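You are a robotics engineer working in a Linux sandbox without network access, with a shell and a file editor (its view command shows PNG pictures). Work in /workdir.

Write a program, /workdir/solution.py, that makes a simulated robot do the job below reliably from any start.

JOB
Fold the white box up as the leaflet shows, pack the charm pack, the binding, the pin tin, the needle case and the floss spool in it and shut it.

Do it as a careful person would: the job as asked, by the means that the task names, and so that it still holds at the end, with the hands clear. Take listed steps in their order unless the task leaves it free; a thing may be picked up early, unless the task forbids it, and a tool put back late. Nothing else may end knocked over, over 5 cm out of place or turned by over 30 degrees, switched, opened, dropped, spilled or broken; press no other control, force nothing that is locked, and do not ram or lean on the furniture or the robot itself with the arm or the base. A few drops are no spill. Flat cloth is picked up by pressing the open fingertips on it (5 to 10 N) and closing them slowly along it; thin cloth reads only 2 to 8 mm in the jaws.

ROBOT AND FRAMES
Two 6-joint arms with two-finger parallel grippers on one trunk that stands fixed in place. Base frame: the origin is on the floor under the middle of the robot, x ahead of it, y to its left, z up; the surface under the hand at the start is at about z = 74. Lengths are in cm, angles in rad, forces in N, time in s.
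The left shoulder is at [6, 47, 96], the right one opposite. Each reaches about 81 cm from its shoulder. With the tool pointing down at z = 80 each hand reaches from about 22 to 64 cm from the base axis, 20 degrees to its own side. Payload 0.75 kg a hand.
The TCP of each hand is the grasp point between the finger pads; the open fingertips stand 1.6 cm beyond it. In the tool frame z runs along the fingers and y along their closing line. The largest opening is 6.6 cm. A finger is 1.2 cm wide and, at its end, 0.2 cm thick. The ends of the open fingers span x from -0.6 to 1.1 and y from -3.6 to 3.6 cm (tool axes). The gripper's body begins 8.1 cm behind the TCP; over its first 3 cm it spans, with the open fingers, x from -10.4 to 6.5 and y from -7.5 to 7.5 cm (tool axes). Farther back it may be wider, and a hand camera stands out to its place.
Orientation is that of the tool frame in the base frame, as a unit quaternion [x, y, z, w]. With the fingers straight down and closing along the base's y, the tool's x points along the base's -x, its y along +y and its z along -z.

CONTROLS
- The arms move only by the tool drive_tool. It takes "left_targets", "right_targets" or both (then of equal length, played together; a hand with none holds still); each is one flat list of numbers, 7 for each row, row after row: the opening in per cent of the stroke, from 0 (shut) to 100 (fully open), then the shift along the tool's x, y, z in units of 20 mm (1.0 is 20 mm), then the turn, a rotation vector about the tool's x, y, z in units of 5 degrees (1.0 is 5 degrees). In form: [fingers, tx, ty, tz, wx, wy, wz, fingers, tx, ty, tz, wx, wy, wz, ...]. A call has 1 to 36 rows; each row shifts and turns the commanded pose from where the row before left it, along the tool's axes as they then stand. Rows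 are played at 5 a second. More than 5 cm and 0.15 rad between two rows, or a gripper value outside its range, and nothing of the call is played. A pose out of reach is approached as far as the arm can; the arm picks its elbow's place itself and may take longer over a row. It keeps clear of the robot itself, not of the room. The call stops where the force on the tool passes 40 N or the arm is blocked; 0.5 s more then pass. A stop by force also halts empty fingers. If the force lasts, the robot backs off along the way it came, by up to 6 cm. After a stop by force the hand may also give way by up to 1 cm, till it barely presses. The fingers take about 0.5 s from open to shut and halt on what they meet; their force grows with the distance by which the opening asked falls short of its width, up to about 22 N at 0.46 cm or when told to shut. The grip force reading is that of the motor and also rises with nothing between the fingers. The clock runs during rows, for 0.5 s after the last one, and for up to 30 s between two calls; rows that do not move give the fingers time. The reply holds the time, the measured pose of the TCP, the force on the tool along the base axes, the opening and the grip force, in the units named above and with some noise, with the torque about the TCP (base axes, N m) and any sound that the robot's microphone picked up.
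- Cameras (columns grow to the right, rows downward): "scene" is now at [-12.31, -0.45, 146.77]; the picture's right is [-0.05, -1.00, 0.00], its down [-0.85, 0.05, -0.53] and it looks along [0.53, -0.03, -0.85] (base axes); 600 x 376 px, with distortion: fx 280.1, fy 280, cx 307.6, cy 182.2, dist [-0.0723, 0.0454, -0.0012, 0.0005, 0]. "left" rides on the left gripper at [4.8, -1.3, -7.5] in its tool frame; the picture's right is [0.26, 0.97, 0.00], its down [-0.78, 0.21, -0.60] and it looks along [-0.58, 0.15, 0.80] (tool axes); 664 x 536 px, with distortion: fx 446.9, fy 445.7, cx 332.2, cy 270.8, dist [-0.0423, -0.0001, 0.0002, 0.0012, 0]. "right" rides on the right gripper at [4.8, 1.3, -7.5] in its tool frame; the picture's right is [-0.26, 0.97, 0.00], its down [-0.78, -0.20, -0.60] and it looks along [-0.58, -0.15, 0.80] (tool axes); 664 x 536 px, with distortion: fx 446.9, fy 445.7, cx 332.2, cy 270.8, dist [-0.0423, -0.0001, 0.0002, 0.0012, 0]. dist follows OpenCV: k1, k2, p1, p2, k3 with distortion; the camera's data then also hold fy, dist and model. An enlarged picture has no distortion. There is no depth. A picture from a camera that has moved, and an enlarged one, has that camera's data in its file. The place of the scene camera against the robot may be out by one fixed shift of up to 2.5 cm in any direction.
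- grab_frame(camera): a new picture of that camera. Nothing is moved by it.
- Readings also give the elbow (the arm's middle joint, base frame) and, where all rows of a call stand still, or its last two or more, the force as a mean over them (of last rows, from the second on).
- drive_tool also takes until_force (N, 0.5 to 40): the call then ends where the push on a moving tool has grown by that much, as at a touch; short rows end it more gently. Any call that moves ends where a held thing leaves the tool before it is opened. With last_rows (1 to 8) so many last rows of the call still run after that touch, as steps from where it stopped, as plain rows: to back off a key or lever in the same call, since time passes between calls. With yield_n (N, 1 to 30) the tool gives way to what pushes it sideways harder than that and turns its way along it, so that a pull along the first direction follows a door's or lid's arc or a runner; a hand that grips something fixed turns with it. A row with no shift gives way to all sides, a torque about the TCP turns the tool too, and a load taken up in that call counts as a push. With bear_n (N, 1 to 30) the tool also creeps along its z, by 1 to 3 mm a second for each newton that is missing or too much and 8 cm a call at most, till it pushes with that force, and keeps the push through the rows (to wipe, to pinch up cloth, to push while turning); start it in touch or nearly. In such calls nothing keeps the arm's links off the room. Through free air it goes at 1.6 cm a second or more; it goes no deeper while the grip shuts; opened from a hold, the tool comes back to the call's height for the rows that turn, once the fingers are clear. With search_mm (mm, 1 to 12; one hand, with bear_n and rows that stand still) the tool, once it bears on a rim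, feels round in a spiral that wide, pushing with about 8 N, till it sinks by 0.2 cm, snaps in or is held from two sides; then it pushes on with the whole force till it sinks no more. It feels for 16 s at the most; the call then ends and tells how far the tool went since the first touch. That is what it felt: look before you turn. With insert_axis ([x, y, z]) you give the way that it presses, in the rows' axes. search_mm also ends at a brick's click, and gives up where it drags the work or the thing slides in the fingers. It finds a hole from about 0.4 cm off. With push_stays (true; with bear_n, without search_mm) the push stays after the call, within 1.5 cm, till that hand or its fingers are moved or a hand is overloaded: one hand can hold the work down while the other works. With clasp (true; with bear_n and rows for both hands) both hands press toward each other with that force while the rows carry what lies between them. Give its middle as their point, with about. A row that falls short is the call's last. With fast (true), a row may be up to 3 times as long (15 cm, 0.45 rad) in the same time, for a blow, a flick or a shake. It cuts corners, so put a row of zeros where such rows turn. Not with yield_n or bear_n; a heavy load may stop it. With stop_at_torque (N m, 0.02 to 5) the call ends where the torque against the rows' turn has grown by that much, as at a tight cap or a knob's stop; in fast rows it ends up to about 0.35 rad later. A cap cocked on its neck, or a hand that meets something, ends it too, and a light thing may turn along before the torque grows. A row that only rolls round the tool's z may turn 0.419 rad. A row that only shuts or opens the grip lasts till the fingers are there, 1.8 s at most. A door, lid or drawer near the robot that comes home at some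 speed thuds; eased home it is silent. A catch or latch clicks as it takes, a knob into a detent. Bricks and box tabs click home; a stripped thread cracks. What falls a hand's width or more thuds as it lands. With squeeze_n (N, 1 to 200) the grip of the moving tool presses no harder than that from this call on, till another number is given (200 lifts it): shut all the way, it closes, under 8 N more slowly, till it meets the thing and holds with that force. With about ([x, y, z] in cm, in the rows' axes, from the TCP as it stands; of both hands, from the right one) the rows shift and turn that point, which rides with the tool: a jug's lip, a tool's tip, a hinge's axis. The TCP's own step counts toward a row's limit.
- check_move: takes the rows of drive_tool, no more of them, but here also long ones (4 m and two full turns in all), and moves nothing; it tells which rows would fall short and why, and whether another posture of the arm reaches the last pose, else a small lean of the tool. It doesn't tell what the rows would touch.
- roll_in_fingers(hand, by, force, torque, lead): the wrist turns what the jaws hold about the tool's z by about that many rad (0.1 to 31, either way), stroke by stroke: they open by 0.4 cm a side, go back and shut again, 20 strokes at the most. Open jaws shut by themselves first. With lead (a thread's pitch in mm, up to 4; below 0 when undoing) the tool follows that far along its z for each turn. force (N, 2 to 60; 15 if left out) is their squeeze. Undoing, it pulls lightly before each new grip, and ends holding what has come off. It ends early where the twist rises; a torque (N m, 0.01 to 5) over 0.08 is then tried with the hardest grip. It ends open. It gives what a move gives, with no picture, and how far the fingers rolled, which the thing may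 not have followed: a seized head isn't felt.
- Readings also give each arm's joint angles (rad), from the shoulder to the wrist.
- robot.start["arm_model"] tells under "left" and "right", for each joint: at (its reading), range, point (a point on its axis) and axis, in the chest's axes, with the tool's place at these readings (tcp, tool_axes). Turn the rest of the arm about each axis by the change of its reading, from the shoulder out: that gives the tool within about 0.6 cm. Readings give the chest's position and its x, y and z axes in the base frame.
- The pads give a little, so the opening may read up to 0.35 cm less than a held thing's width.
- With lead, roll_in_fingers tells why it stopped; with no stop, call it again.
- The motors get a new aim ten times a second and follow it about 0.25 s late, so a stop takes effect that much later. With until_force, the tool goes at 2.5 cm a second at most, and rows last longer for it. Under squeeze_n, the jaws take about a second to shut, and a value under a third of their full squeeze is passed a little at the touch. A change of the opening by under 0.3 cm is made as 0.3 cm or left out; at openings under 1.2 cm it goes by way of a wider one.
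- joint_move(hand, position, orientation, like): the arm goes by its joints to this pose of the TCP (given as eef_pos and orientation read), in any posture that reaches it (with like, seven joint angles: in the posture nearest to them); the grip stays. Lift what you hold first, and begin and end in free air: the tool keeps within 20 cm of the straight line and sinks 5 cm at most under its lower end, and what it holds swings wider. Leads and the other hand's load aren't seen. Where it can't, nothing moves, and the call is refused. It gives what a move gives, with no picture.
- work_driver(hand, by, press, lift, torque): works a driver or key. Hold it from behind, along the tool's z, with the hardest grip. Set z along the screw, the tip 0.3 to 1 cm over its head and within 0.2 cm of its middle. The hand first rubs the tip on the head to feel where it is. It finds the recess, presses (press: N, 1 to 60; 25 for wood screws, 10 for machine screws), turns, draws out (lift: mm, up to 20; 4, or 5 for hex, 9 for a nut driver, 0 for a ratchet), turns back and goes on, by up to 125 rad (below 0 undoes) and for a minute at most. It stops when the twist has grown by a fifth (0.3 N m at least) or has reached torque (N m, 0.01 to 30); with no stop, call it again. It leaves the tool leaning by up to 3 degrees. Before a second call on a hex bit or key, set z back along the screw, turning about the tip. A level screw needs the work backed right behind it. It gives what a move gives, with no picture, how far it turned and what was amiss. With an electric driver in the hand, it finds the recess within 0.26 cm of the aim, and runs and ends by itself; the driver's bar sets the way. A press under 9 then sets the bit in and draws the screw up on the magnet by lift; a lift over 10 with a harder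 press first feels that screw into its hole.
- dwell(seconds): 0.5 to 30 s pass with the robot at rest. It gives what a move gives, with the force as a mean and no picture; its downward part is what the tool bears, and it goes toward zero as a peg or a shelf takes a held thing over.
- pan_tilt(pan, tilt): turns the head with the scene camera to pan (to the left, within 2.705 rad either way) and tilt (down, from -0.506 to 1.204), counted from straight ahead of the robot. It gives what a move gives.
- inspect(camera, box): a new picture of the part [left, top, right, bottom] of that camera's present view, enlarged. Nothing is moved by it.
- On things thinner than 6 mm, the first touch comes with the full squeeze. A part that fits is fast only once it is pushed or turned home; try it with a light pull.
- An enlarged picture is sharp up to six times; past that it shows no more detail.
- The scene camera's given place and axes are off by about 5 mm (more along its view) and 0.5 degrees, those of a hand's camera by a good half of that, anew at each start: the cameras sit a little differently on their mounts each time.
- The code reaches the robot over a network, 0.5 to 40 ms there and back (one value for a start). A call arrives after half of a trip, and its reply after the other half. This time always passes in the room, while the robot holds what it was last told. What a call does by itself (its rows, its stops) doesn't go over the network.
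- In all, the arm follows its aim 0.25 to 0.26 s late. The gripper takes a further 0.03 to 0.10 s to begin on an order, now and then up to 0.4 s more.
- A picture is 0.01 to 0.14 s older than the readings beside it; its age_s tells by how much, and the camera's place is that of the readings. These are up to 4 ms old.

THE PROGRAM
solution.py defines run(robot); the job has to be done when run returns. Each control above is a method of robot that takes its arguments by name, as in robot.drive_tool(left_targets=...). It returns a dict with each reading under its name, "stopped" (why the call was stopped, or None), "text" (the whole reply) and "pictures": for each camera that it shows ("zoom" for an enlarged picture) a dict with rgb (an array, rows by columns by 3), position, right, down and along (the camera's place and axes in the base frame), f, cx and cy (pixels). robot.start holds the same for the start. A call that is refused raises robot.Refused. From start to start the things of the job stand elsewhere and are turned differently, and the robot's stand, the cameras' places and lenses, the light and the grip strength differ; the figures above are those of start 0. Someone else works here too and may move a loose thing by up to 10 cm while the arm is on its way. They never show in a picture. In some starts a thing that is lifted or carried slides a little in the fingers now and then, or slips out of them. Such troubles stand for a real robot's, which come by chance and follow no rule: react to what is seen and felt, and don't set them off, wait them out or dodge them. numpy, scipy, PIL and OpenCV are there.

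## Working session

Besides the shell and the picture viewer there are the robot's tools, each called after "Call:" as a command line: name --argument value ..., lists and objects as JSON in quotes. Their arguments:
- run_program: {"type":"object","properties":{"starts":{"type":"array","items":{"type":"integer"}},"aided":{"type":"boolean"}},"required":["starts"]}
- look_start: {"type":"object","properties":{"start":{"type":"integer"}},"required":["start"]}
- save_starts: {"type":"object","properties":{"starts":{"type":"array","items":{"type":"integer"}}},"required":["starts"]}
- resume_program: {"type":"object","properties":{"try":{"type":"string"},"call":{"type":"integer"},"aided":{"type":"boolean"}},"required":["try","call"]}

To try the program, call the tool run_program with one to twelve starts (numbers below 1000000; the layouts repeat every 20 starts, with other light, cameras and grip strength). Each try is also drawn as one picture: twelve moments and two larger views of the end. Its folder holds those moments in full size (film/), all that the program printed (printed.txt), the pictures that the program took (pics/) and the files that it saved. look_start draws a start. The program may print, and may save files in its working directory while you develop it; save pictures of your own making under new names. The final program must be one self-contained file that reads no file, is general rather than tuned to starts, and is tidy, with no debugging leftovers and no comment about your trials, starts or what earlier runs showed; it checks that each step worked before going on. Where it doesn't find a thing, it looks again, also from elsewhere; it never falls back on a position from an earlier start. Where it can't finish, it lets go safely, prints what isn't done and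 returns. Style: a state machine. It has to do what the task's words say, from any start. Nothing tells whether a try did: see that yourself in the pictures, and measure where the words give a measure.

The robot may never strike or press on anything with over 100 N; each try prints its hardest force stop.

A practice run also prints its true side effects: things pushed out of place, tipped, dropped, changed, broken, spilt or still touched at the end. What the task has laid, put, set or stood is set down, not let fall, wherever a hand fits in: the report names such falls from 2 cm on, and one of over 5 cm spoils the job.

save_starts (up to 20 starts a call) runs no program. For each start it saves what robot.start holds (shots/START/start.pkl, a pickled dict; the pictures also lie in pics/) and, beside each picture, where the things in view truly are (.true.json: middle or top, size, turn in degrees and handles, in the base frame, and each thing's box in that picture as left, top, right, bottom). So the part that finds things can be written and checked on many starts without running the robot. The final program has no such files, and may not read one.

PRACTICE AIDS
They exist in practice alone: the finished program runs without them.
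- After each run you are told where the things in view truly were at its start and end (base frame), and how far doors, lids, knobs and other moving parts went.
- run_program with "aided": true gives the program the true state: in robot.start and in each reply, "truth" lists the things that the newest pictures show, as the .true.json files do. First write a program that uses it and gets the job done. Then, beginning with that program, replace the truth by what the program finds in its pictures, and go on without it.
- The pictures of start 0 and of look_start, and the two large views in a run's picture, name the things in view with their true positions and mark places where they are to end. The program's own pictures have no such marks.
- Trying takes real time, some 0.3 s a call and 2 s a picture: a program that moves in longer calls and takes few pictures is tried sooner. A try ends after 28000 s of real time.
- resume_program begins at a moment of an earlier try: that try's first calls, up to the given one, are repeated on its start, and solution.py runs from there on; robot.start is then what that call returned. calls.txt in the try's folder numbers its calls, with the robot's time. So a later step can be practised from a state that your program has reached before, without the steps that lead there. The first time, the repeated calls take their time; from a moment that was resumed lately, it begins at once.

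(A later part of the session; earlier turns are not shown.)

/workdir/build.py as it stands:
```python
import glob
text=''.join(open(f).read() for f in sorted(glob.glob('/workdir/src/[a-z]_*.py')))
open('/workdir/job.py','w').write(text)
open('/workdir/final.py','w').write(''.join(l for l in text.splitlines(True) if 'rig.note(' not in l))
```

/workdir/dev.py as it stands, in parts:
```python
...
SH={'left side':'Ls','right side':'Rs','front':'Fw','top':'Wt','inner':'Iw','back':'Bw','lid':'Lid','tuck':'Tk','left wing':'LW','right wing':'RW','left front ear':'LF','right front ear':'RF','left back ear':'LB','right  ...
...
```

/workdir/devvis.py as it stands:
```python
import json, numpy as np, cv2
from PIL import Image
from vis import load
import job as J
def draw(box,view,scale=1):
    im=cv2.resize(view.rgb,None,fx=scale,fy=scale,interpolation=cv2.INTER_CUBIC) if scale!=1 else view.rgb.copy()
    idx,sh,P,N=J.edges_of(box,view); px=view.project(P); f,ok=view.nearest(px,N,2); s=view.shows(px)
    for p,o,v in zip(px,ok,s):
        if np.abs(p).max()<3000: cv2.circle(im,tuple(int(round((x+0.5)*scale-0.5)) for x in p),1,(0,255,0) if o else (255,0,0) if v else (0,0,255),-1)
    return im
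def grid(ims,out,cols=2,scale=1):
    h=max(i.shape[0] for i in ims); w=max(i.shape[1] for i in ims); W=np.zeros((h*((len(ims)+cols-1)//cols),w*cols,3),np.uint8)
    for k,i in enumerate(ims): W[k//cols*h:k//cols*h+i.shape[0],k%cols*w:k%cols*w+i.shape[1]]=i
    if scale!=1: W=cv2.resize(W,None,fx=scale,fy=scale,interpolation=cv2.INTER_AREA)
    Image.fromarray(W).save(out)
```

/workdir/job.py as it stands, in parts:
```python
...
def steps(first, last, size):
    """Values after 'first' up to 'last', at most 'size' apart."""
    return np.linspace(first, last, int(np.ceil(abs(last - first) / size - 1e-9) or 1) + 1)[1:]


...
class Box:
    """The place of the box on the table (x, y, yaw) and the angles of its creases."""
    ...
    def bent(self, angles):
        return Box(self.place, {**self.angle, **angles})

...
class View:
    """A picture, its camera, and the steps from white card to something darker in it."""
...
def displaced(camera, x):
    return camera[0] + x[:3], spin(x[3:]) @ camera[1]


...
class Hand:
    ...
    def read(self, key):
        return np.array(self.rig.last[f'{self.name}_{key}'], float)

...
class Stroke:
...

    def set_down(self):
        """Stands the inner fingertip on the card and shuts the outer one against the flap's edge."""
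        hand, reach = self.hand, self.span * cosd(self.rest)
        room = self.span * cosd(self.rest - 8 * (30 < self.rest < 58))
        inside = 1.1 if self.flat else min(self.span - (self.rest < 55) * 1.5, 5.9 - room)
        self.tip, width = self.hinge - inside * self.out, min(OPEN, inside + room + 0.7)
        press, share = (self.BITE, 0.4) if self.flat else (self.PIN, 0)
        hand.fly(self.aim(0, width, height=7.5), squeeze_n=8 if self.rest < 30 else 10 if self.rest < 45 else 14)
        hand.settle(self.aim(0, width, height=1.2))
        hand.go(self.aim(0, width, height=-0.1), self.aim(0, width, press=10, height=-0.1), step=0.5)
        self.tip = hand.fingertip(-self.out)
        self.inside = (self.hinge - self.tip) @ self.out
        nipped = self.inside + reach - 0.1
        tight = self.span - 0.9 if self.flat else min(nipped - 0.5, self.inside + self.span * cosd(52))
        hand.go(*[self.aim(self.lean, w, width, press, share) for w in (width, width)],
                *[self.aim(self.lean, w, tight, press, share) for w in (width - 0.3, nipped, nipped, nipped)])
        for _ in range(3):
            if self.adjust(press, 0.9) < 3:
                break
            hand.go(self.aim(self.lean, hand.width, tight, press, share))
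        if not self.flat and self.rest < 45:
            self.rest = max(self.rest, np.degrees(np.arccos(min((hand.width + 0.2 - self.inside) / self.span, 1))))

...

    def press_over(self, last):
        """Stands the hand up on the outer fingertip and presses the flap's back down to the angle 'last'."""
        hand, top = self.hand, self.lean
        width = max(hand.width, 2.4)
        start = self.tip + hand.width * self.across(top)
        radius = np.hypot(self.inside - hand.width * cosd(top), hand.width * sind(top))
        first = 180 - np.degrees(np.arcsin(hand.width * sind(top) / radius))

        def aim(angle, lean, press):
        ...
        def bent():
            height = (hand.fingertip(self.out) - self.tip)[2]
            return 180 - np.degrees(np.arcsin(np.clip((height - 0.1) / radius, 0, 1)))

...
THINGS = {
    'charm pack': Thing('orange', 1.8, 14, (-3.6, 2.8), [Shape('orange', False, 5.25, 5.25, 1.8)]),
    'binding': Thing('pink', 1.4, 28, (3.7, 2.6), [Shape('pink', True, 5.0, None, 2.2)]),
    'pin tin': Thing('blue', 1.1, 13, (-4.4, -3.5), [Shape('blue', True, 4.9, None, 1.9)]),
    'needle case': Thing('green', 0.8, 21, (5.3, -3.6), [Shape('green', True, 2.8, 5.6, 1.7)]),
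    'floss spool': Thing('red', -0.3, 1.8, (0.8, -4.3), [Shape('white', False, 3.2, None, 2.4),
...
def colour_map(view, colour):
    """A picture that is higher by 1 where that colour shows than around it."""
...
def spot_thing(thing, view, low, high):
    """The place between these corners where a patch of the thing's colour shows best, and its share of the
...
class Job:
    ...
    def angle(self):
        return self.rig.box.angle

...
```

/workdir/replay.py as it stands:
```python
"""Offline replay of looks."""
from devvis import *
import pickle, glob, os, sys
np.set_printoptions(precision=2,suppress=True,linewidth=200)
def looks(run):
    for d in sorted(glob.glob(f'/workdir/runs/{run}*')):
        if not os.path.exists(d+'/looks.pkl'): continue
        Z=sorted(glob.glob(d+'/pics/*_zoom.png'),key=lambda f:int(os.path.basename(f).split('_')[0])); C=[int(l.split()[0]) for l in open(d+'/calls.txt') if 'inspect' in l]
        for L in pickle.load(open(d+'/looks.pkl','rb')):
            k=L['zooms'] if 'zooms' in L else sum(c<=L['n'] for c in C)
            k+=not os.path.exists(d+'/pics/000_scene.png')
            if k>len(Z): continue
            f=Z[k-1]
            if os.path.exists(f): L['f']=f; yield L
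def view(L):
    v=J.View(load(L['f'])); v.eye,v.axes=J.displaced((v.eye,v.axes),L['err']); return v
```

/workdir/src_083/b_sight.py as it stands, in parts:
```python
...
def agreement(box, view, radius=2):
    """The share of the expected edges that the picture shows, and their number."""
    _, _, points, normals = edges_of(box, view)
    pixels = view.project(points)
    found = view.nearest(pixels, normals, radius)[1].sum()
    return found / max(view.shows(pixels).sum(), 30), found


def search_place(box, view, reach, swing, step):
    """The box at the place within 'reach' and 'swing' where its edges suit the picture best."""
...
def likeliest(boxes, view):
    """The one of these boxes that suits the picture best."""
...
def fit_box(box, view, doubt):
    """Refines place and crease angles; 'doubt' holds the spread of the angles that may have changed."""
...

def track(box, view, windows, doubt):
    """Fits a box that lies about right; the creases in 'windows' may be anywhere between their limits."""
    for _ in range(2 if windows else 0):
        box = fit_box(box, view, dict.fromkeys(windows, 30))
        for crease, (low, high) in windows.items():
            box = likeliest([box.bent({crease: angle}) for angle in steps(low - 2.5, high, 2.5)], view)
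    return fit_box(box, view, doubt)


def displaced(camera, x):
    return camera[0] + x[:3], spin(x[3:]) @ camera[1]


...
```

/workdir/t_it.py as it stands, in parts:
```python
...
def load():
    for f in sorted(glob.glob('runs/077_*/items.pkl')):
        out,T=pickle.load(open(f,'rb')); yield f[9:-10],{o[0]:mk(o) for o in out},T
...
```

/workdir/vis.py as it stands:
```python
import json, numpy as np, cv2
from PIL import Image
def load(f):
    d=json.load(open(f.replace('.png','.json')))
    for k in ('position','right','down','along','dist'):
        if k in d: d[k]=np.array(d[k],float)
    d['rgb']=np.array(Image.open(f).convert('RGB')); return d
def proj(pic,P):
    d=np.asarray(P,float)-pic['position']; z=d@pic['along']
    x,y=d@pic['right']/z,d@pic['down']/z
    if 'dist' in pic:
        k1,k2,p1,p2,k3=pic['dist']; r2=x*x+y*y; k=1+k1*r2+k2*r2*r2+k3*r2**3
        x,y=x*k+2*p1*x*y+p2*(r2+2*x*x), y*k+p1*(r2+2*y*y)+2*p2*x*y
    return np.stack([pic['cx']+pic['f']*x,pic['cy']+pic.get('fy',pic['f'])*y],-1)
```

```bash
cd /workdir; python3 show.py 084_start7 72 171 | grep -v -E "lift_off|let_go|carry|take_hold" | sed 's/set_down/sd/;s/press_over/po/;s/squeeze/sq/' | cut -c1-130
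```

```text
##### 084_start7
[72] sd l p=[-8.4 -0. 7.6] e=[-0. -0. 0.1] F=[-6 6 0] w=6.6 g=0 | 
[73] sd l p=[-8.3 -0.2 1.2] e=[0.1 -0.2 -0.] F=[1 -1 3] w=6.6 g=0 | 
[74] sd l p=[-8.2 -0.1 0.1] e=[0.2 -0.1 0.2] F=[0 -2 20] w=6.55 g=0 | 
[75] sd l p=[-7.9 -0.1 0.1] e=[-0. -0.1 0.] F=[-3 2 19] w=5.52 g=1 | box[44.9 21.5 3.5] 
[76] sq l p=[-7.4 -0. 0.6] e=[-0.2 0.1 -0.1] F=[-13 6 26] w=4.42 g=0 | Ls=94 
[77] sq l p=[-6.7 -0. 0.8] e=[-0.1 0. -0.1] F=[-17 6 26] w=3.43 g=0 | Ls=126 
[78] sq l p=[-6. -0.1 1.] e=[-0. -0. -0.] F=[-19 7 28] w=2.64 g=5 | box[45.2 21.4 2.9] LF=-11 Ls=141 LB=-11 
[79] po l p=[-5.4 0. 1.2] e=[0.2 0.1 -0.3] F=[0 -5 17] w=2.81 g=3 | box[46. 21.5 2.9] LF=-5 Ls=139 LB=-5 
[80] po l p=[-5.4 0.1 1.2] e=[0.3 0.1 -0.3] F=[1 -6 14] w=2.76 g=3 | LF=-7 LB=-8 
[81] po l p=[-5.4 0.1 1.2] e=[0.3 0.1 -0.4] F=[3 -5 13] w=2.76 g=2 | 
[82] po l p=[-5.4 0.1 1.2] e=[0.3 0.1 -0.5] F=[4 -7 11] w=2.74 g=2 | 
[83] po l p=[-5.4 0.1 1.2] e=[0.4 0.2 -0.5] F=[3 -6 11] w=2.74 g=2 | 
[84] po l p=[-5.6 0.2 1.1] e=[0.3 0.3 -0.7] F=[3 -5 8] w=2.74 g=2 | LF=-6 Ls=138 LB=-6 
[85] po l p=[-5.8 0.4 1.] e=[0.1 0.5 -0.9] F=[2 -5 6] w=2.71 g=2 | LF=-2 Ls=135 LB=-2 
[86] po l p=[-5.9 0.4 1.] e=[0.1 0.5 -1.] F=[3 -5 5] w=2.71 g=1 | Ls=134 
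[87] po l p=[-5.9 0.4 1.] e=[0.2 0.5 -1.] F=[2 -5 5] w=2.74 g=1 | 
[88] po l p=[-6.2 0.6 0.9] e=[0. 0.6 -1.2] F=[4 -7 4] w=2.74 g=2 | Ls=127 
 # bent 162 first 143 radius 2.7
[89] po l p=[-5.2 0.5 0.9] e=[0.9 0.5 -0.3] F=[-11 5 22] w=2.52 g=0 | box[47. 21.3 1.5] Ls=124 
 LOOK 0.8s place=[47.7 21.7 2.3] err=[0.45 0.43 0.71] LB=-1(+0) LF=-1(+0) Ls=81(-1)
== fold_sides @94
[95] sd l p=[-7.3 0.1 7.8] e=[0.2 0.1 0.3] F=[-7 6 2] w=6.29 g=0 | 
[96] sd l p=[-7.5 -0.2 1.1] e=[0. -0.2 -0.1] F=[1 -1 2] w=6.29 g=0 | 
[97] sd l p=[-7.5 -0.2 0.1] e=[-0. -0.2 0.2] F=[0 -1 18] w=6.29 g=0 | 
[98] sd l p=[-7.2 -0.2 0.1] e=[-0.2 0. 0.] F=[-6 3 20] w=4.99 g=1 | box[46.8 21.3 1.2] 
[99] sq l p=[-6.7 -0.1 0.6] e=[-0.2 0. -0.] F=[-13 5 23] w=4.2 g=4 | box[47. 21.3 1.2] Ls=125 
[100] sq l p=[-5.9 -0.2 0.8] e=[0. 0. -0.] F=[-17 5 25] w=3.43 g=3 | box[47.3 21.2 0.9] LF=-5 Ls=137 LB=-5 
[101] sq l p=[-5.5 -0.2 1.] e=[0.1 -0. -0.] F=[-20 7 27] w=2.88 g=3 | LF=-16 Ls=142 LB=-16 
[102] po l p=[-4.8 0.1 1.1] e=[0.3 0.2 -0.4] F=[2 -5 16] w=3.05 g=4 | box[48.4 21.3 0.2] LF=-7 Ls=140 LB=-7 
[103] po l p=[-4.9 0.1 1.1] e=[0.3 0.2 -0.5] F=[2 -5 13] w=3.0 g=2 | LF=-9 LB=-9 
[104] po l p=[-4.9 0.1 1.1] e=[0.3 0.2 -0.6] F=[2 -4 12] w=2.98 g=2 | 
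[105] po l p=[-5. 0.1 1.1] e=[0.3 0.3 -0.7] F=[3 -6 10] w=2.98 g=1 | 
[106] po l p=[-5.2 0.3 1.] e=[0.1 0.4 -0.9] F=[4 -5 8] w=2.98 g=2 | LF=-7 Ls=137 LB=-7 
[107] po l p=[-5.3 0.3 0.9] e=[0.1 0.5 -1.] F=[4 -6 7] w=2.98 g=1 | LF=-5 Ls=136 LB=-5 
[108] po l p=[-5.4 0.4 0.9] e=[0.1 0.5 -1.1] F=[4 -5 6] w=2.95 g=2 | LF=-4 Ls=135 LB=-4 
[109] po l p=[-5.5 0.4 0.8] e=[0.1 0.6 -1.3] F=[3 -5 6] w=2.98 g=2 | Ls=132 
[110] po l p=[-5.7 0.5 0.8] e=[-0. 0.7 -1.4] F=[4 -5 5] w=3.0 g=2 | Ls=127 
[111] po l p=[-5.9 0.6 0.8] e=[-0.2 0.8 -1.5] F=[4 -6 4] w=3.0 g=3 | Ls=117 
 # bent 166 first 145 radius 3.1
[112] po l p=[-4.8 0.4 0.9] e=[0.8 0.6 -0.3] F=[-12 5 21] w=2.69 g=0 | box[49.7 21.3 0.3] Ls=116 
 LOOK 0.7s place=[50.3 21.7 1.2] err=[0.53 0.4 0.61] LB=-3(+0) LF=-3(+0) Ls=82(-1)
== fold_sides @117
 LOOK 0.1s place=[44.3 21.1 -3.2] err=[0.52 0.34 0.89] LB=-3(+0) LF=-3(+0) Ls=82(-1)
[125] sd l p=[-7.4 0.3 7.7] e=[0.1 0.3 0.2] F=[-6 5 1] w=6.19 g=0 | 
[126] sd l p=[-7.1 -0.2 1.3] e=[0.3 -0.2 0.1] F=[1 0 3] w=6.19 g=0 | 
[127] sd l p=[-7.5 -0. 1.] e=[-0. -0. -0.2] F=[5 -4 -2] w=6.19 g=0 | 
[128] sd l p=[-7.6 0.1 0.1] e=[-0.2 0.1 0.2] F=[3 0 19] w=6.14 g=0 | 
[129] sd l p=[-7.4 0.1 0.1] e=[-0.3 0. 0.] F=[-5 3 21] w=4.73 g=2 | box[43.3 20.8 -4.1] Ls=84 
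[130] sq l p=[-7.2 0.1 0.5] e=[-0.6 -0. -0.1] F=[4 -4 3] w=3.86 g=3 STOP in row 3 (left hand): the force on the tool passed its li
[131] sq l p=[-6.4 0.1 0.7] e=[-0.4 0. -0.1] F=[-21 6 34] w=2.71 g=0 | box[44.4 20.6 -4.3] Ls=128 
[132] sq l p=[-6. 0. 0.8] e=[-0.4 -0. -0.1] F=[7 -4 2] w=2.47 g=1 STOP in row 3 (left hand): the force on the tool passed its limi
[133] po l p=[-5.2 0.2 1.1] e=[0.1 0.1 -0.2] F=[1 -5 16] w=2.52 g=3 | box[45.2 20.7 -4.3] LF=-7 Ls=139 LB=-7 
[134] po l p=[-5.2 0.2 1.1] e=[0.1 0.1 -0.2] F=[2 -5 14] w=2.52 g=3 | LF=-8 LB=-9 
[135] po l p=[-5.1 0.2 1.1] e=[0.1 0.1 -0.2] F=[2 -5 14] w=2.52 g=2 | 
[136] po l p=[-5.1 0.2 1.1] e=[0.1 0.1 -0.2] F=[2 -4 15] w=2.52 g=2 | 
[137] po l p=[-5.1 0.2 1.1] e=[0.1 0.1 -0.2] F=[2 -4 15] w=2.52 g=2 | 
[138] po l p=[-5.1 0.2 1.1] e=[0.1 0.1 -0.2] F=[1 -3 15] w=2.5 g=2 | 
[139] po l p=[-5.1 0.2 1.1] e=[0.1 0.1 -0.2] F=[1 -3 14] w=2.5 g=2 | 
[140] po l p=[-5.1 0.2 1.1] e=[0.1 0.1 -0.2] F=[0 -3 15] w=2.5 g=2 | 
[141] po l p=[-5.1 0.2 1.1] e=[0.1 0.1 -0.2] F=[0 -3 15] w=2.5 g=2 | 
[142] po l p=[-5.1 0.2 1.1] e=[0.1 0.1 -0.2] F=[0 -3 14] w=2.5 g=2 | 
 # bent 160 first 150 radius 3.0
[143] po l p=[-5.1 0.3 0.9] e=[0.6 0.2 -0.3] F=[-13 2 20] w=2.38 g=0 | box[45.4 20.7 -4.3] LF=-4 Ls=136 LB=-4 
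 LOOK 0.7s place=[46. 21.2 -3.5] err=[0.52 0.37 0.56] LB=-3(+0) LF=-3(+0) Ls=82(-1)
== fold_sides @148
[149] sd l p=[-7.5 -0.1 7.7] e=[-0.1 -0.1 0.2] F=[-6 6 2] w=6.19 g=0 | 
[150] sd l p=[-7.4 -0.2 1.2] e=[0. -0.2 0.] F=[1 0 3] w=6.19 g=0 | 
[151] sd l p=[-7.4 -0. 0.1] e=[0.1 -0. 0.2] F=[-1 0 19] w=6.17 g=0 | 
[152] sd l p=[-7.1 -0.1 0.1] e=[-0.1 -0. 0.] F=[-7 4 22] w=4.99 g=2 | box[45.2 20.8 -4.3] 
[153] sq l p=[-6.7 -0. 0.6] e=[-0.3 0. 0.] F=[-12 4 22] w=4.3 g=3 | Ls=123 
[154] sq l p=[-6.1 -0. 0.9] e=[-0.2 0. -0.] F=[-16 4 24] w=3.48 g=1 | box[45.4 20.7 -4.7] LF=-5 Ls=137 LB=-5 
[155] sq l p=[-5.8 -0. 1.1] e=[-0.3 -0. -0.] F=[9 -4 3] w=2.86 g=2 STOP in row 3 (left hand): the force on the tool passed its lim
[156] po l p=[-5.2 -0. 1.3] e=[-0.2 0. -0.2] F=[-1 -4 19] w=3.0 g=4 | box[46. 20.7 -4.4] LF=-17 Ls=144 LB=-17 
[157] po l p=[-5. -0. 1.2] e=[-0.1 0. -0.1] F=[-14 5 27] w=3.07 g=6 | LF=-25 Ls=148 LB=-25 
[158] po l p=[-5. -0. 1.1] e=[-0.1 -0. -0.] F=[-12 3 29] w=3.07 g=6 | LF=-31 Ls=149 LB=-31 
[159] po l p=[-4.9 -0. 1.] e=[-0.2 0. 0.] F=[-12 4 29] w=3.07 g=6 | LF=-39 Ls=152 LB=-40 
[160] po l p=[-4.8 0. 0.9] e=[-0.1 0. -0.] F=[-12 3 28] w=3.07 g=6 | LF=-53 Ls=156 LB=-54 
[161] po l p=[-4.8 -0. 0.6] e=[-0. -0. -0.2] F=[-10 2 24] w=3.02 g=4 | LF=-72 Ls=161 LB=-72 
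[162] po l p=[-4.8 -0. 0.7] e=[0. -0. -0.3] F=[-7 -2 17] w=3.0 g=4 | LF=-73 LB=-74 
[163] po l p=[-4.8 -0. 0.7] e=[0. 0. -0.4] F=[2 -7 14] w=2.95 g=3 | 
[164] po l p=[-4.8 -0. 0.7] e=[0.1 0. -0.5] F=[4 -6 12] w=2.93 g=2 | 
[165] po l p=[-4.9 0.3 0.7] e=[0. 0.3 -0.6] F=[2 -5 10] w=2.98 g=2 | box[46.3 20.9 -4.3] LF=-65 Ls=158 LB=-66 
 # bent 168 first 146 radius 3.2
[166] po l p=[-4.8 0.4 1.] e=[0.8 0.4 -0.3] F=[-10 2 19] w=2.76 g=0 | LF=-41 Ls=145 LB=-41 
 LOOK 0.7s place=[47. 21.3 -3.6] err=[0.55 0.38 0.85] LB=-41(-0) LF=-41(-0) Ls=94(-1)
== fold_sides @171
```

```bash
cd /workdir; python3 show.py 084_start6 338 357 | cut -c1-150 | awk '!/IK miss/ || !(n++%3)'; python3 show.py 084_start3 612 669 | grep -v -E "pack r|views|find_things|zoom" | cut -c1-150 | head -40
```

```text
##### 084_start6
[338] take_hold r p=[-4.2 -9.5 9.2] e=[0. -0.2 -0.2] F=[-1 -15 1] w=3.53 g=0 | 
[339] take_hold r p=[-2.8 -9.2 2.5] e=[0.2 0.1 0.] F=[0 1 3] w=3.53 g=0 | 
[340] take_hold r p=[-2.8 -9.3 2.2] e=[0.2 -0. -0.3] F=[3 17 -1] w=0.86 g=21 | box[34.8 13.2 -14.6] Iw=101 
[341] hold_front r p=[-2.9 -9.3 2.2] e=[-0. 0. -0.] F=[1 -2 14] w=0.86 g=21 | 
 IK miss [23.7 17. 90.6] 0.0 [1.08 0.31 1.67 -0.06 1.52 -3.05]
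[342] fold_ear l p=[-12.3 -0. 16.] e=[-0. -0. 0.] F=[-7 7 -2] w=3.46 g=0 | 
[343] take_hold l p=[-12.4 0.3 15.5] e=[-1.2 -10.8 7.4] F=[3 -7 1] w=3.46 g=0 | 
[344] take_hold l p=[-12.5 1.2 14.4] e=[-0.2 -11.7 11.5] F=[5 -9 -1] w=3.46 g=0 | 
 IK miss [23.7 19.3 86.5] 0.0 [1.06 0.32 1.81 -0.09 1.38 -3.13]
[345] take_hold l p=[-12.5 2. 13.8] e=[-0.2 -10.8 10.8] F=[5 -8 -2] w=3.46 g=0 | 
[346] take_hold l p=[-12.6 2.6 13.1] e=[-0.3 -10.2 10.2] F=[5 -7 -2] w=3.46 g=0 | 
[347] take_hold l p=[-12.7 3.3 12.3] e=[-0.4 -9.5 9.4] F=[5 -9 -2] w=1.78 g=0 | 
 IK miss [26.2 28.8 79.3] 0.0 [0.85 0.32 2.13 -0.18 1.04 -3.3]
[348] fold_ear l p=[-13. 3.6 14.8] e=[-5.5 -1.8 2.1] F=[-1 0 -4] w=0.0 g=16 | 
[349] fold_ear l p=[-12.9 3.5 15.] e=[-5.3 -1.9 2.3] F=[3 -3 -3] w=0.0 g=16 | 
[350] fold_ear dwell | 
[351] fold_ear l p=[-15.1 -0.7 14.9] e=[-9.7 -10.2 2.1] F=[5 -6 -1] w=0.0 g=16 | 
[352] let_go l p=[-10.6 9.3 24.2] e=[3.2 10.1 3.9] F=[0 2 -5] w=3.0 g=0 | 
[353] fold_ear l p=[-12.6 1.8 16.] e=[-0.3 -0.2 0.] F=[-4 6 0] w=3.0 g=0 | 
[354] fold_ear l p=[-3.6 18.2 29.6] e=[-0. -0.2 -0.4] F=[-7 0 -3] w=3.0 g=0 | 
[355] let_go r p=[-4.1 -9.5 8.5] e=[-0.1 -0.1 -0.6] F=[0 2 -4] w=3.53 g=0 | box[34.7 12.9 -14.6] Iw=99 
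[356] fold_back_ears r p=[7.7 -38.8 28.3] e=[0.1 -0.2 0.3] F=[4 5 1] w=3.53 g=0 | 
 LOOK 0.7s place=[35. 13.1 -14.4] err=[0.31 0.2 0.6] Fw=89(-0) Iw=100(+1) LB=-41(-1) LF=87(-3) Ls=90(-0) RB=-11(-0) RF=89(-1) Rs=90(+1)
== fold_back_ears @357
##### 084_start3
[612] let_go r p=[3.4 -0.8 6.1] e=[-0.2 -0. -0.5] F=[6 16 -4] w=5.7 g=0 | 
== pack @612
 LOOK 0.1s place=[33.6 12.9 -9.1] err=[0.59 0.78 0.88] Bw=63(+13) Fw=89(-1) Iw=100(+2) LB=85(-1) LF=87(-3) Ls=89(-0) LW=81(-6) Lid=32(-13) RB=88(+0) R
 # bindi[3.3 2.4] floss[10.2 -28.1] needl[4.8 -22.4] pin t[12.1 -19.5] charm[-3.8 2.6]
[617] pick_up r p=[12.2 -20.5 10.7] e=[0.1 -0.2 -0.] F=[-6 -8 1] w=6.6 g=0 | 
 # score 0.80 foot [43.59 -7.88 74.45] bearing 0 lean 8
[619] pick_up r p=[13.1 -18.6 4.1] e=[-0.1 0.1 -0.2] F=[-6 -10 2] w=6.6 g=0 | 
[620] pick_up r p=[13.3 -18.5 1.3] e=[0.2 0.1 0.2] F=[-5 -7 3] w=6.6 g=0 | 
[621] pick_up r p=[13.3 -18.5 1.2] e=[0.2 0.2 0.1] F=[0 -2 1] w=4.67 g=23 | 
[622] put_in r p=[13.2 -18.5 6.5] e=[-0.1 -0. -0.6] F=[0 -1 -5] w=4.67 g=23 | 
[623] put_in r p=[-4.6 -3.1 6.6] e=[-0.2 -0. -0.5] F=[-4 -20 0] w=4.67 g=23 | 
[624] put_in r p=[-4.1 -3.2 6.4] e=[0.3 -0.2 -0.7] F=[6 24 -3] w=4.67 g=23 | 
[625] put_in r p=[-4.4 -3.1 7.1] e=[0. -0.1 -0.] F=[6 23 -2] w=4.67 g=23 | 
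[626] put_in r p=[-4.4 -2.8 4.6] e=[0. 0.2 0.9] F=[-1 -5 2] w=4.67 g=23 | 
[627] put_in r p=[-4.4 -2.9 3.8] e=[-0. 0.2 0.1] F=[0 3 4] w=4.67 g=23 | 
[628] put_in r p=[-4.6 -3.3 0.7] e=[-0.2 -0.2 -0.4] F=[-2 -6 6] w=4.67 g=23 | 
[629] let_go r p=[-4.4 -4.4 6.9] e=[0.1 -0.2 -0.7] F=[5 21 -2] w=5.57 g=0 | box[32.6 12. -11.] 
== pack @629
 LOOK 0.2s place=[33.2 12.8 -10.1] err=[0.62 0.8 0.88] Bw=63(+13) Fw=88(-1) Iw=100(+2) LB=85(-1) LF=87(-3) Ls=89(-0) LW=81(-6) Lid=32(-13) RB=88(+0) R
 # bindi[3.4 2.3] floss[11.1 -27.8] needl[5.5 -22.2] charm[-4. 2.5]
== pack @639
 LOOK 0.1s place=[33.2 12.8 -10.2] err=[0.6 0.8 0.83] Bw=63(+13) Fw=87(-2) Iw=100(+2) LB=85(-1) LF=87(-3) Ls=89(+0) LW=81(-6) Lid=31(-13) RB=88(+0) RF
 # bindi[3.4 2.3] floss[11.1 -27.8] needl[5.5 -21.9] charm[-4. 2.5]
== pack @649
 LOOK 0.1s place=[33.2 12.8 -10.2] err=[0.6 0.8 0.82] Bw=63(+13) Fw=86(-3) Iw=100(+2) LB=85(-1) LF=87(-3) Ls=89(+0) LW=81(-6) Lid=31(-13) RB=88(+0) RF
 # bindi[3.4 2.3] floss[11.1 -27.8] needl[5.6 -22.2] charm[-4. 2.5]
== pack @659
 LOOK 0.1s place=[33.2 12.8 -10.2] err=[0.6 0.8 0.84] Bw=63(+13) Fw=82(-7) Iw=100(+2) LB=85(-1) LF=89(-0) Ls=89(+0) LW=81(-6) Lid=31(-13) RB=88(+0) RF
 # bindi[3.4 2.3] floss[11.1 -27.8] needl[5.5 -22.2] charm[-4. 2.5]
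Traceback (most recent call last):
 File "/workdir/dev.py", line 91, in run
 log(f'== {name} @{D.n}'); s=getattr(job,name)(); name=s and s.__name__
 ~~~~~~~~~~~~~~~~~^^
 File "/workdir/job.py", line 1535, in pack
 self.attempt(f'find the {name}', 3)
 ~~~~~~~~~~~~^^^^^^^^^^^^^^^^^^^^^^^
 File "/workdir/job.py", line 1365, in attempt
 raise Trouble(f'could not {what}')
job.Trouble: could not find the pin tin
```

```bash
cd /workdir; ls runs/084_start3/pics | tail -22 | tr '\n' ' '; cat fake.py | head -60
```

```text
707_right.json 707_right.png 710_zoom.json 710_zoom.png 711_zoom.json 711_zoom.png 713_right.json 713_right.png 715_right.json 715_right.png 718_right.json 718_right.png 721_zoom.json 721_zoom.png 722_zoom.json 722_zoom.png 724_right.json 724_right.png 726_right.json 726_right.png 728_right.json 728_right.png """Kinematic dry run: no physics, no vision."""
import os, sys, pickle, numpy as np
from scipy.spatial.transform import Rotation as Rot
import dev, job as J
class Fake:
    def __init__(s,start=0):
        s.start=pickle.load(open(f'/workdir/shots/{start}/start.pkl','rb')); s.r=dict(s.start); s.r['text']=''; s.r.pop('pictures'); s.t=0
        s.arm={h:J.Arm(s.start['arm_model'][h],np.array([0,0,96.])) for h in ('left','right')}
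        s.cmd={h:(np.array(s.start[h+'_eef_pos']),Rot.from_quat(s.start[h+'_orientation']).as_matrix()) for h in s.arm}
        s.q={h:s.arm[h].home.copy() for h in s.arm}; s.trace=[]
    def drive_tool(s,**kw):
        n=max(len(kw.get(h+'_targets',[]))//7 for h in s.arm); s.t+=n*0.2+0.5; assert 1<=n<=36
        for i in range(n):
          for h in s.arm:
            if h+'_targets' not in kw: continue
            row=np.array(kw[h+'_targets'][7*i:7*i+7]); p,R=s.cmd[h]
            assert 0<=row[0]<=100 and np.linalg.norm(row[1:4])*2<=5 and np.radians(np.linalg.norm(row[4:])*5)<=0.15,row
            p=p+R@row[1:4]*2; R=R@J.spin(np.radians(row[4:]*5)); s.cmd[h]=p,R
            q,e=dev.solve0(s.arm[h],p+1.6*R[:,2],R,s.q[h]); s.q[h]=q; t,R,_=s.arm[h].forward(q)
            s.r.update({h+'_eef_pos':t-1.6*R[:,2],h+'_orientation':Rot.from_matrix(R).as_quat(),h+'_gripper_width':round(row[0]*.066,2),h+'_joint angles':np.insert(q,2,0),h+'_contact_force':[0,0,15*(t[2]<75.5)],h+'_moment':[0,0,0]})
          s.trace.append((dev.D.n,{h:s.arm[h].forward(s.q[h])[:2] for h in s.arm}))
        return dict(s.r,stopped=None)
    def dwell(s,seconds): s.t+=seconds; return dict(s.r,stopped=None)
NEXT={'front':50,'inner':15}
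J.Rig.zoom=lambda *a:None
def look(self,windows=(),*other):
    if len(other)==2: windows=other[1] if self.box.angle['tuck']>40 else other[0]
    self.worked|=set(dict(windows))
    for c,(a,b) in dict(windows).items():
        x=self.box.angle[c]
        self.box.angle[c]=NEXT.get(c) or ((a+b)/2+1 if c in ('back','lid') else 0) or (-20 if b<9 else 86 if 'ear' in c or 'wing' in c else (60 if b>60 else 1) if c=='tuck' else 17 if x<8 else 37 if x<30 else 66 if x<55 else 90)
def find(self,pan):
    self.box=J.Box(PLACE); self.scene=J.View(self.robot.start['pictures']['scene'])
    for h in (self.left,self.right):
        for p in J.SIGHTS[h.name]: h.visit(*p)
        self.park(h)
    return True
J.Rig.look=look; J.Rig.find_blank=find; J.Rig.calibrate=lambda s:True
roll=J.roll_inner_wall; J.roll_inner_wall=lambda h:roll(h) or True
def pack(s): return s.shut
J.Job.pack=pack
PLACE=(43,22,-6)
if __name__=='__main__':
    os.makedirs('/tmp/fake',exist_ok=True); os.chdir('/tmp/fake'); f=Fake(); dev.run(f); print('sim time',f.t)
    os.system("grep -A1 'IK miss' log.txt | cut -c1-150 | head -40; grep -A14 Traceback log.txt")
```

```bash
cd /workdir; python3 - <<'E'
from devvis import *
ims=[np.array(Image.open(f'runs/084_start3/pics/{n}.png').convert('RGB')) for n in ('722_zoom','724_right','726_right','728_right')]
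print([i.shape for i in ims])
grid(ims,'v/a.png',2,0.75)
E
```

```text
[(377, 600, 3), (536, 664, 3), (536, 664, 3), (536, 664, 3)]
```

View /workdir/v/a.png

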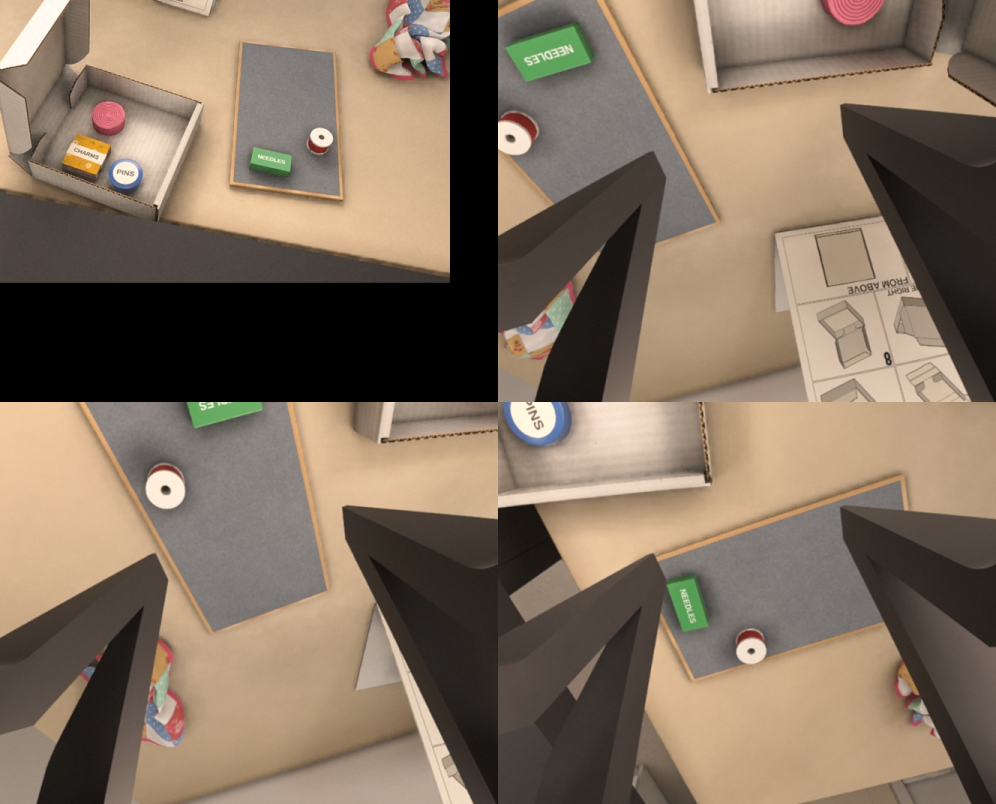

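```bash
cd /workdir; cat t_it.py | head -40; python3 - <<'E'
from replay import *
L=list(looks('084_start3'))[-1]
v=J.View(load('runs/084_start3/pics/722_zoom.png')); v.eye,v.axes=J.displaced((v.eye,v.axes),L['err'])
for n,t in J.THINGS.items(): print(n,J.spot_thing(t,v,(22,-32),(62,24)))
lv=np.log(cv2.GaussianBlur(v.rgb.astype(np.float32),(0,0),1)+4); tint=lv[...,::2]-lv[...,1:2]
for p in [(167,214),(149,232),(186,232),(167,250),(167,232),(380,150),(200,180),(290,100)]: print(p,v.rgb[p[1],p[0]],tint[p[1],p[0]])
m=J.colour_map(v,'blue')
grid([cv2.resize(v.rgb[170:290,80:260],None,fx=3,fy=3),cv2.resize(np.dstack([m*255]*3).astype(np.uint8)[170:290,80:260],None,fx=3,fy=3)],'v/a.png')
E
```

```text
import pickle,glob,cv2,numpy as np, job as J
from job import *
np.set_printoptions(precision=2,suppress=True,linewidth=200)
def mk(o):
    tag,rgb,eye,axes,focal,centre,dist=o
    return View(dict(rgb=rgb,position=eye,right=axes[:,0],down=axes[:,1],along=axes[:,2],f=focal[0],fy=focal[1],cx=centre[0],cy=centre[1],dist=dist))
def load():
    for f in sorted(glob.glob('runs/077_*/items.pkl')):
        out,T=pickle.load(open(f,'rb')); yield f[9:-10],{o[0]:mk(o) for o in out},T
if __name__=='__main__':
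  res={}
  for run,views,T in load():
    for cam in ('zoom','hand'):
        def col(n,pts):
            v=views[cam+' '+n]; c=np.array(T[n]['centre']); c[2]=T[n]['foot_top_z'][1]
            px=v.project(c+np.array(pts)).astype(int); px=np.clip(px,0,v.size-1)
            return np.median(cv2.blur(v.rgb,(3,3))[px[:,1],px[:,0]],0)
        ring=lambda r,z=0:[(r*cosd(a),r*sind(a),z) for a in range(0,360,20)]
        C={'orange':col('charm pack',[(s*2,y,0) for s in (-1,1) for y in np.linspace(-2,2,9)]),'pink':col('binding',ring(1.2)),'blue':col('pin tin',ring(2.1)),'green':col('needle case',[(s*0.9,y,0) for s in (-1,1) for y in np.linspace(-2,2,9)]),
           'white':col('floss spool',ring(1)),'board':col('pin tin',ring(4,-1.9)),'table':col('floss spool',[(x,-6.5,-3.2) for x in (-1,0,1)]),'rim':col('binding',[(0,0,0)])*0+1}
        v=views['zoom floss spool']
        C['red']=col('floss spool',[(-1.4*cosd(a),1.4*sind(a),-1.4) for a in range(0,40,5)])
        for k,c in C.items():
            if k!='rim' and (k,cam)!=('red','hand'): res.setdefault((k,cam),[]).append(c)
  for k,v in sorted(res.items()):
    v=np.array(v); L=np.log(v+4); print(k,' '.join(f'{int(c.max())}:({l[0]-l[1]:.2f},{l[2]-l[1]:.2f})' for c,l in zip(v,L)))
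charm pack (array([29.75, 16.  ]), np.float32(1.0617627))
binding (array([37. , 14.5]), np.float32(0.9405646))
pin tin (array([27., 10.]), np.float32(0.32684106))
needle case (array([ 34.75, -10.  ]), np.float32(0.9203776))
floss spool (array([ 39.25, -16.5 ]), np.float32(1.117934))
(167, 214) [171 172 197] [-0.    0.11]
(149, 232) [ 86 104 142] [-0.13  0.23]
(186, 232) [ 94 119 166] [-0.19  0.29]
(167, 250) [109 124 161] [-0.14  0.28]
(167, 232) [255 241 225] [ 0.07 -0.08]
(380, 150) [136 131 129] [ 0.04 -0.02]
(200, 180) [241 219 198] [ 0.09 -0.1 ]
(290, 100) [217 184 146] [ 0.17 -0.22]
```

View /workdir/v/a.png

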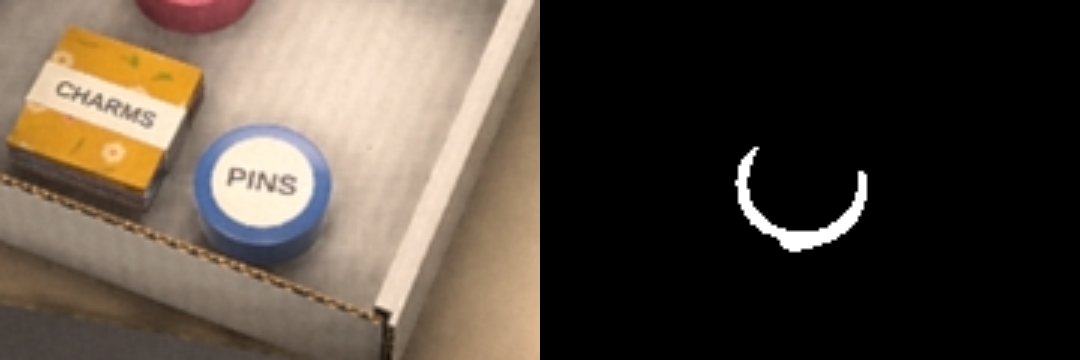

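```bash
cd /workdir; python3 - <<'E'
from replay import *
ims=[]
for L in looks('084_start1'):
    if L['n'] in (371,499):
        v=view(L); print(L['n'],L['args'])
        ims+=[draw(J.Box(*L['seen']),v),draw(J.Box(L['place']+[0.1,-0.2,-0.2],L['ang']),v)]
grid(ims,'v/a.png',2)
E
```

```text
371 ({'left back ear': (np.float64(-23.175546557595062), 105)},)
499 ({'back': (-2, 25), 'lid': (-2, 30), 'tuck': (np.float64(66.13902082451492), np.float64(91.13902082451492))}, {'back': (28, 55), 'lid': (0, 30), 'tuck': (np.float64(66.13902082451492), np.float64(91.13902082451492))}, {'back': (38, 65), 'lid': (33, 65), 'tuck': (np.float64(66.13902082451492), np.float64(91.13902082451492))})
```

View /workdir/v/a.png

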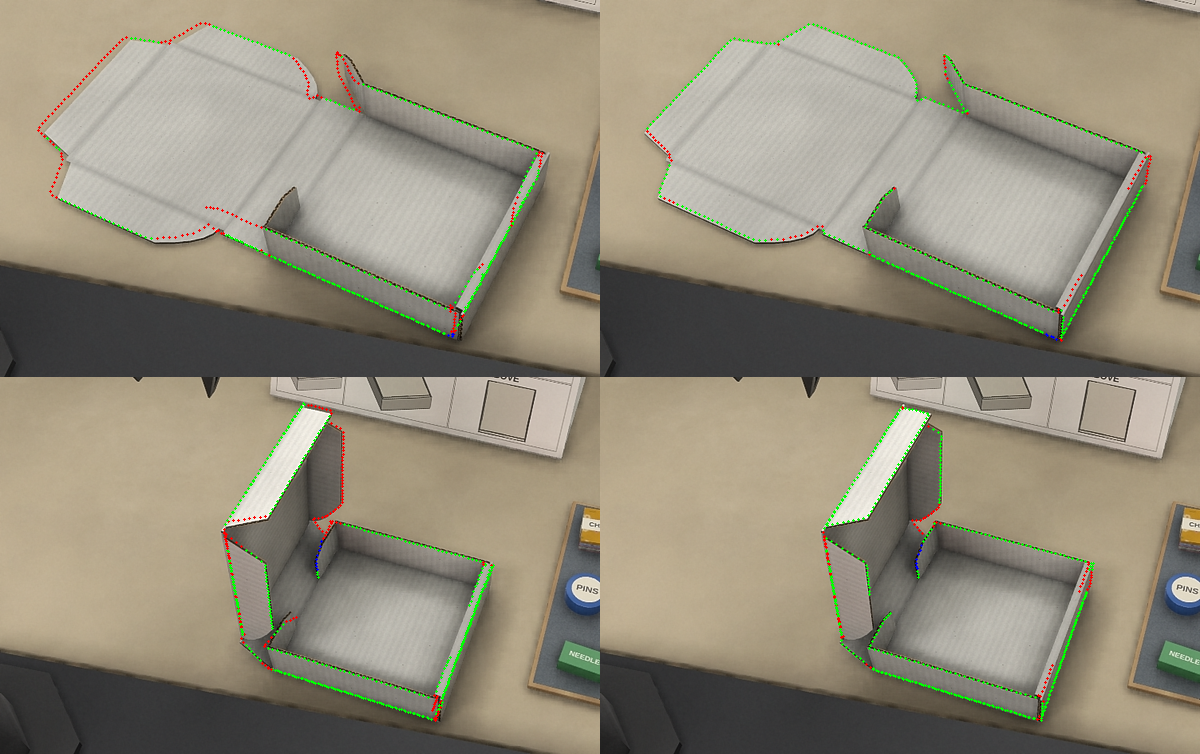

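```bash
cd /workdir; python3 - <<'E'
import re
s=open('src/b_sight.py').read()
old=s[s.index('def track('):s.index('def displaced(')]
new='''def track(box, view, windows):
    """Fits a box that lies about right; the creases in 'windows' may be anywhere between their limits."""
    doubt = {'left side': 2, 'right side': 2, **dict.fromkeys(windows, 8)}
    for _ in range(2):
        for crease, (low, high) in windows.items():
            box = likeliest([box.bent({crease: angle}) for angle in steps(low - 2.5, high, 2.5)], view)
        starts = [Box(box.place + box.axes @ shift, box.angle) for shift in 0.7 * np.array([U, -U, V, -V, 0 * U])]
        if 'lid' in windows:
            starts += [box.bent({'back': box.angle['back'] + d, 'lid': box.angle['lid'] - d}) for d in (-10, 10)]
        box = likeliest([fit_box(start, view, doubt) for start in starts], view)
    return box


'''
s=s.replace(old,new); open('src/b_sight.py','w').write(s)
E
python3 build.py; cat > t_look.py <<'E'
from replay import *
import dev,time
from multiprocessing import Pool
FIX=dict(front=90,top=80,inner=100,**{'left front ear':90,'right front ear':90})
def one(L):
    v=view(L); cases=L['args'] or [{}]; ang=dict(L['ang'])
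    free=set().union(*cases)
    if ang.get('top',0)>75: ang.update(FIX)
    b0=J.Box(L['before'][0] if np.abs(L['before'][0]-L['place'])[:2].max()<3 else L['place']+[1,1,2],ang)
    t=time.process_time()
    boxes=[b0.bent({c:np.mean(l) for c,l in case.items()}) for case in cases]
    seen=J.likeliest([J.track(J.search_place(b,v,3,9,0.5),v,case) for b,case in zip(boxes,cases)],v)
    return seen.place-L['place'],{c:seen.angle[c]-L['ang'].get(c,0) for c in free},J.agreement(seen,v)[0],time.process_time()-t,seen
if __name__=='__main__':
    LL=[L for r in sys.argv[1:] for L in looks(r) if L['n']>34 and not ('084_start9' in L['f'] and L['n']>340)]
    R=Pool(2).map(one,LL); pickle.dump((LL,R),open('/tmp/looks.pkl','wb'))
    runs=sorted({L['f'].split('/')[3] for L in LL})
    print(len(LL),'looks; time',np.mean([r[3] for r in R]).round(2),np.max([r[3] for r in R]).round(2),'min agreement',np.sort([r[2] for r in R])[:5])
    for run in runs:
        I=[i for i,L in enumerate(LL) if run in L['f']]; m=np.median([R[i][0] for i in I],0); out=f'{run[:3]}{run[9:]} {m.round(1)}:'
        for i in I:
            e,a=R[i][:2]; s=''
            if np.abs((e-m)/[1,1,3]).max()>0.3: s+=f' E{(e-m).round(1)}'
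            s+=''.join(f" {dev.SH[c]}{LL[i]['ang'].get(c,0):.0f}({d:+.0f})" for c,d in a.items() if abs(d)>4.5)
            if s: out+=f" @{LL[i]['n']}"+s
        print(out)
E
OMP_NUM_THREADS=1 python3 t_look.py 084 083 079
```

```text
414 looks; time 0.8 4.31 min agreement [0.7  0.7  0.71 0.71 0.71]
0790 [0.  0.5 0.9]: @301 Iw18(+14) Fw51(-7) @497 RW39(-6)
0792 [0.3 0.2 0.8]: @726 E[ 0.1  0.5 -0.3] Bw87(+5) Lid91(-6)
0794 [ 0.1  0.  -0.5]: @173 Rs40(+10) @625 Lid13(+5) @764 E[ 0.1  0.5 -0.3] Bw88(+5) Lid93(-6)
0795 [0.  0.3 0.5]: @289 Iw23(+12) Fw50(-6) @552 RW37(-5) @611 Bw11(-6) Lid-1(+8) @627 Bw13(-6) Lid-1(+9) @640 E[0.1 0.6 0. ] @756 E[ 0.1  0.5 -0.3] Bw87(+7) Lid92(-8)
0830 [0.1 0.5 0.6]: @436 Tk-16(+5) @471 Tk63(+12) @587 E[0.1 0.6 0. ] Bw89(+6) Lid93(-8)
0841 [ 0.1 -0.3 -0.3]: @156 Rs41(+8) @310 Iw18(+12) Fw50(-6) @480 Tk59(+18) @618 E[ 0.1  0.7 -0.2] Bw90(+6) Lid91(-8)
0843 [0.5 0.3 0.7]: @531 Tk-14(+5) @547 Lid19(+6) Bw33(-5) Tk58(+16) @568 Lid46(-6) Bw51(+6)
0846 [0.3 0.2 0.3]:
0847 [0.6 0.3 0.7]: @212 Rs35(-5)
0848 [-0.4  0.3  0.8]: @434 Lid18(+6) Bw33(-5) Tk57(+16) @577 E[ 0.1  0.5 -0.2] Bw88(+6) Lid94(-7)
0849 [0.2 0.1 0.5]: @193 Rs40(+7)
```

```bash
cd /workdir; python3 - <<'E'
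from replay import *
LL,R=pickle.load(open('/tmp/looks.pkl','rb')); ims=[]
for L,r in zip(LL,R):
    if '084_start1' in L['f'] and L['n'] in (480,618):
        v=view(L); ims+=[draw(r[4],v),draw(J.Box(L['place']+[0.1,-0.3,-0.3],L['ang']),v)]
grid(ims,'v/a.png',2)
E
```

```text
(no output)
```

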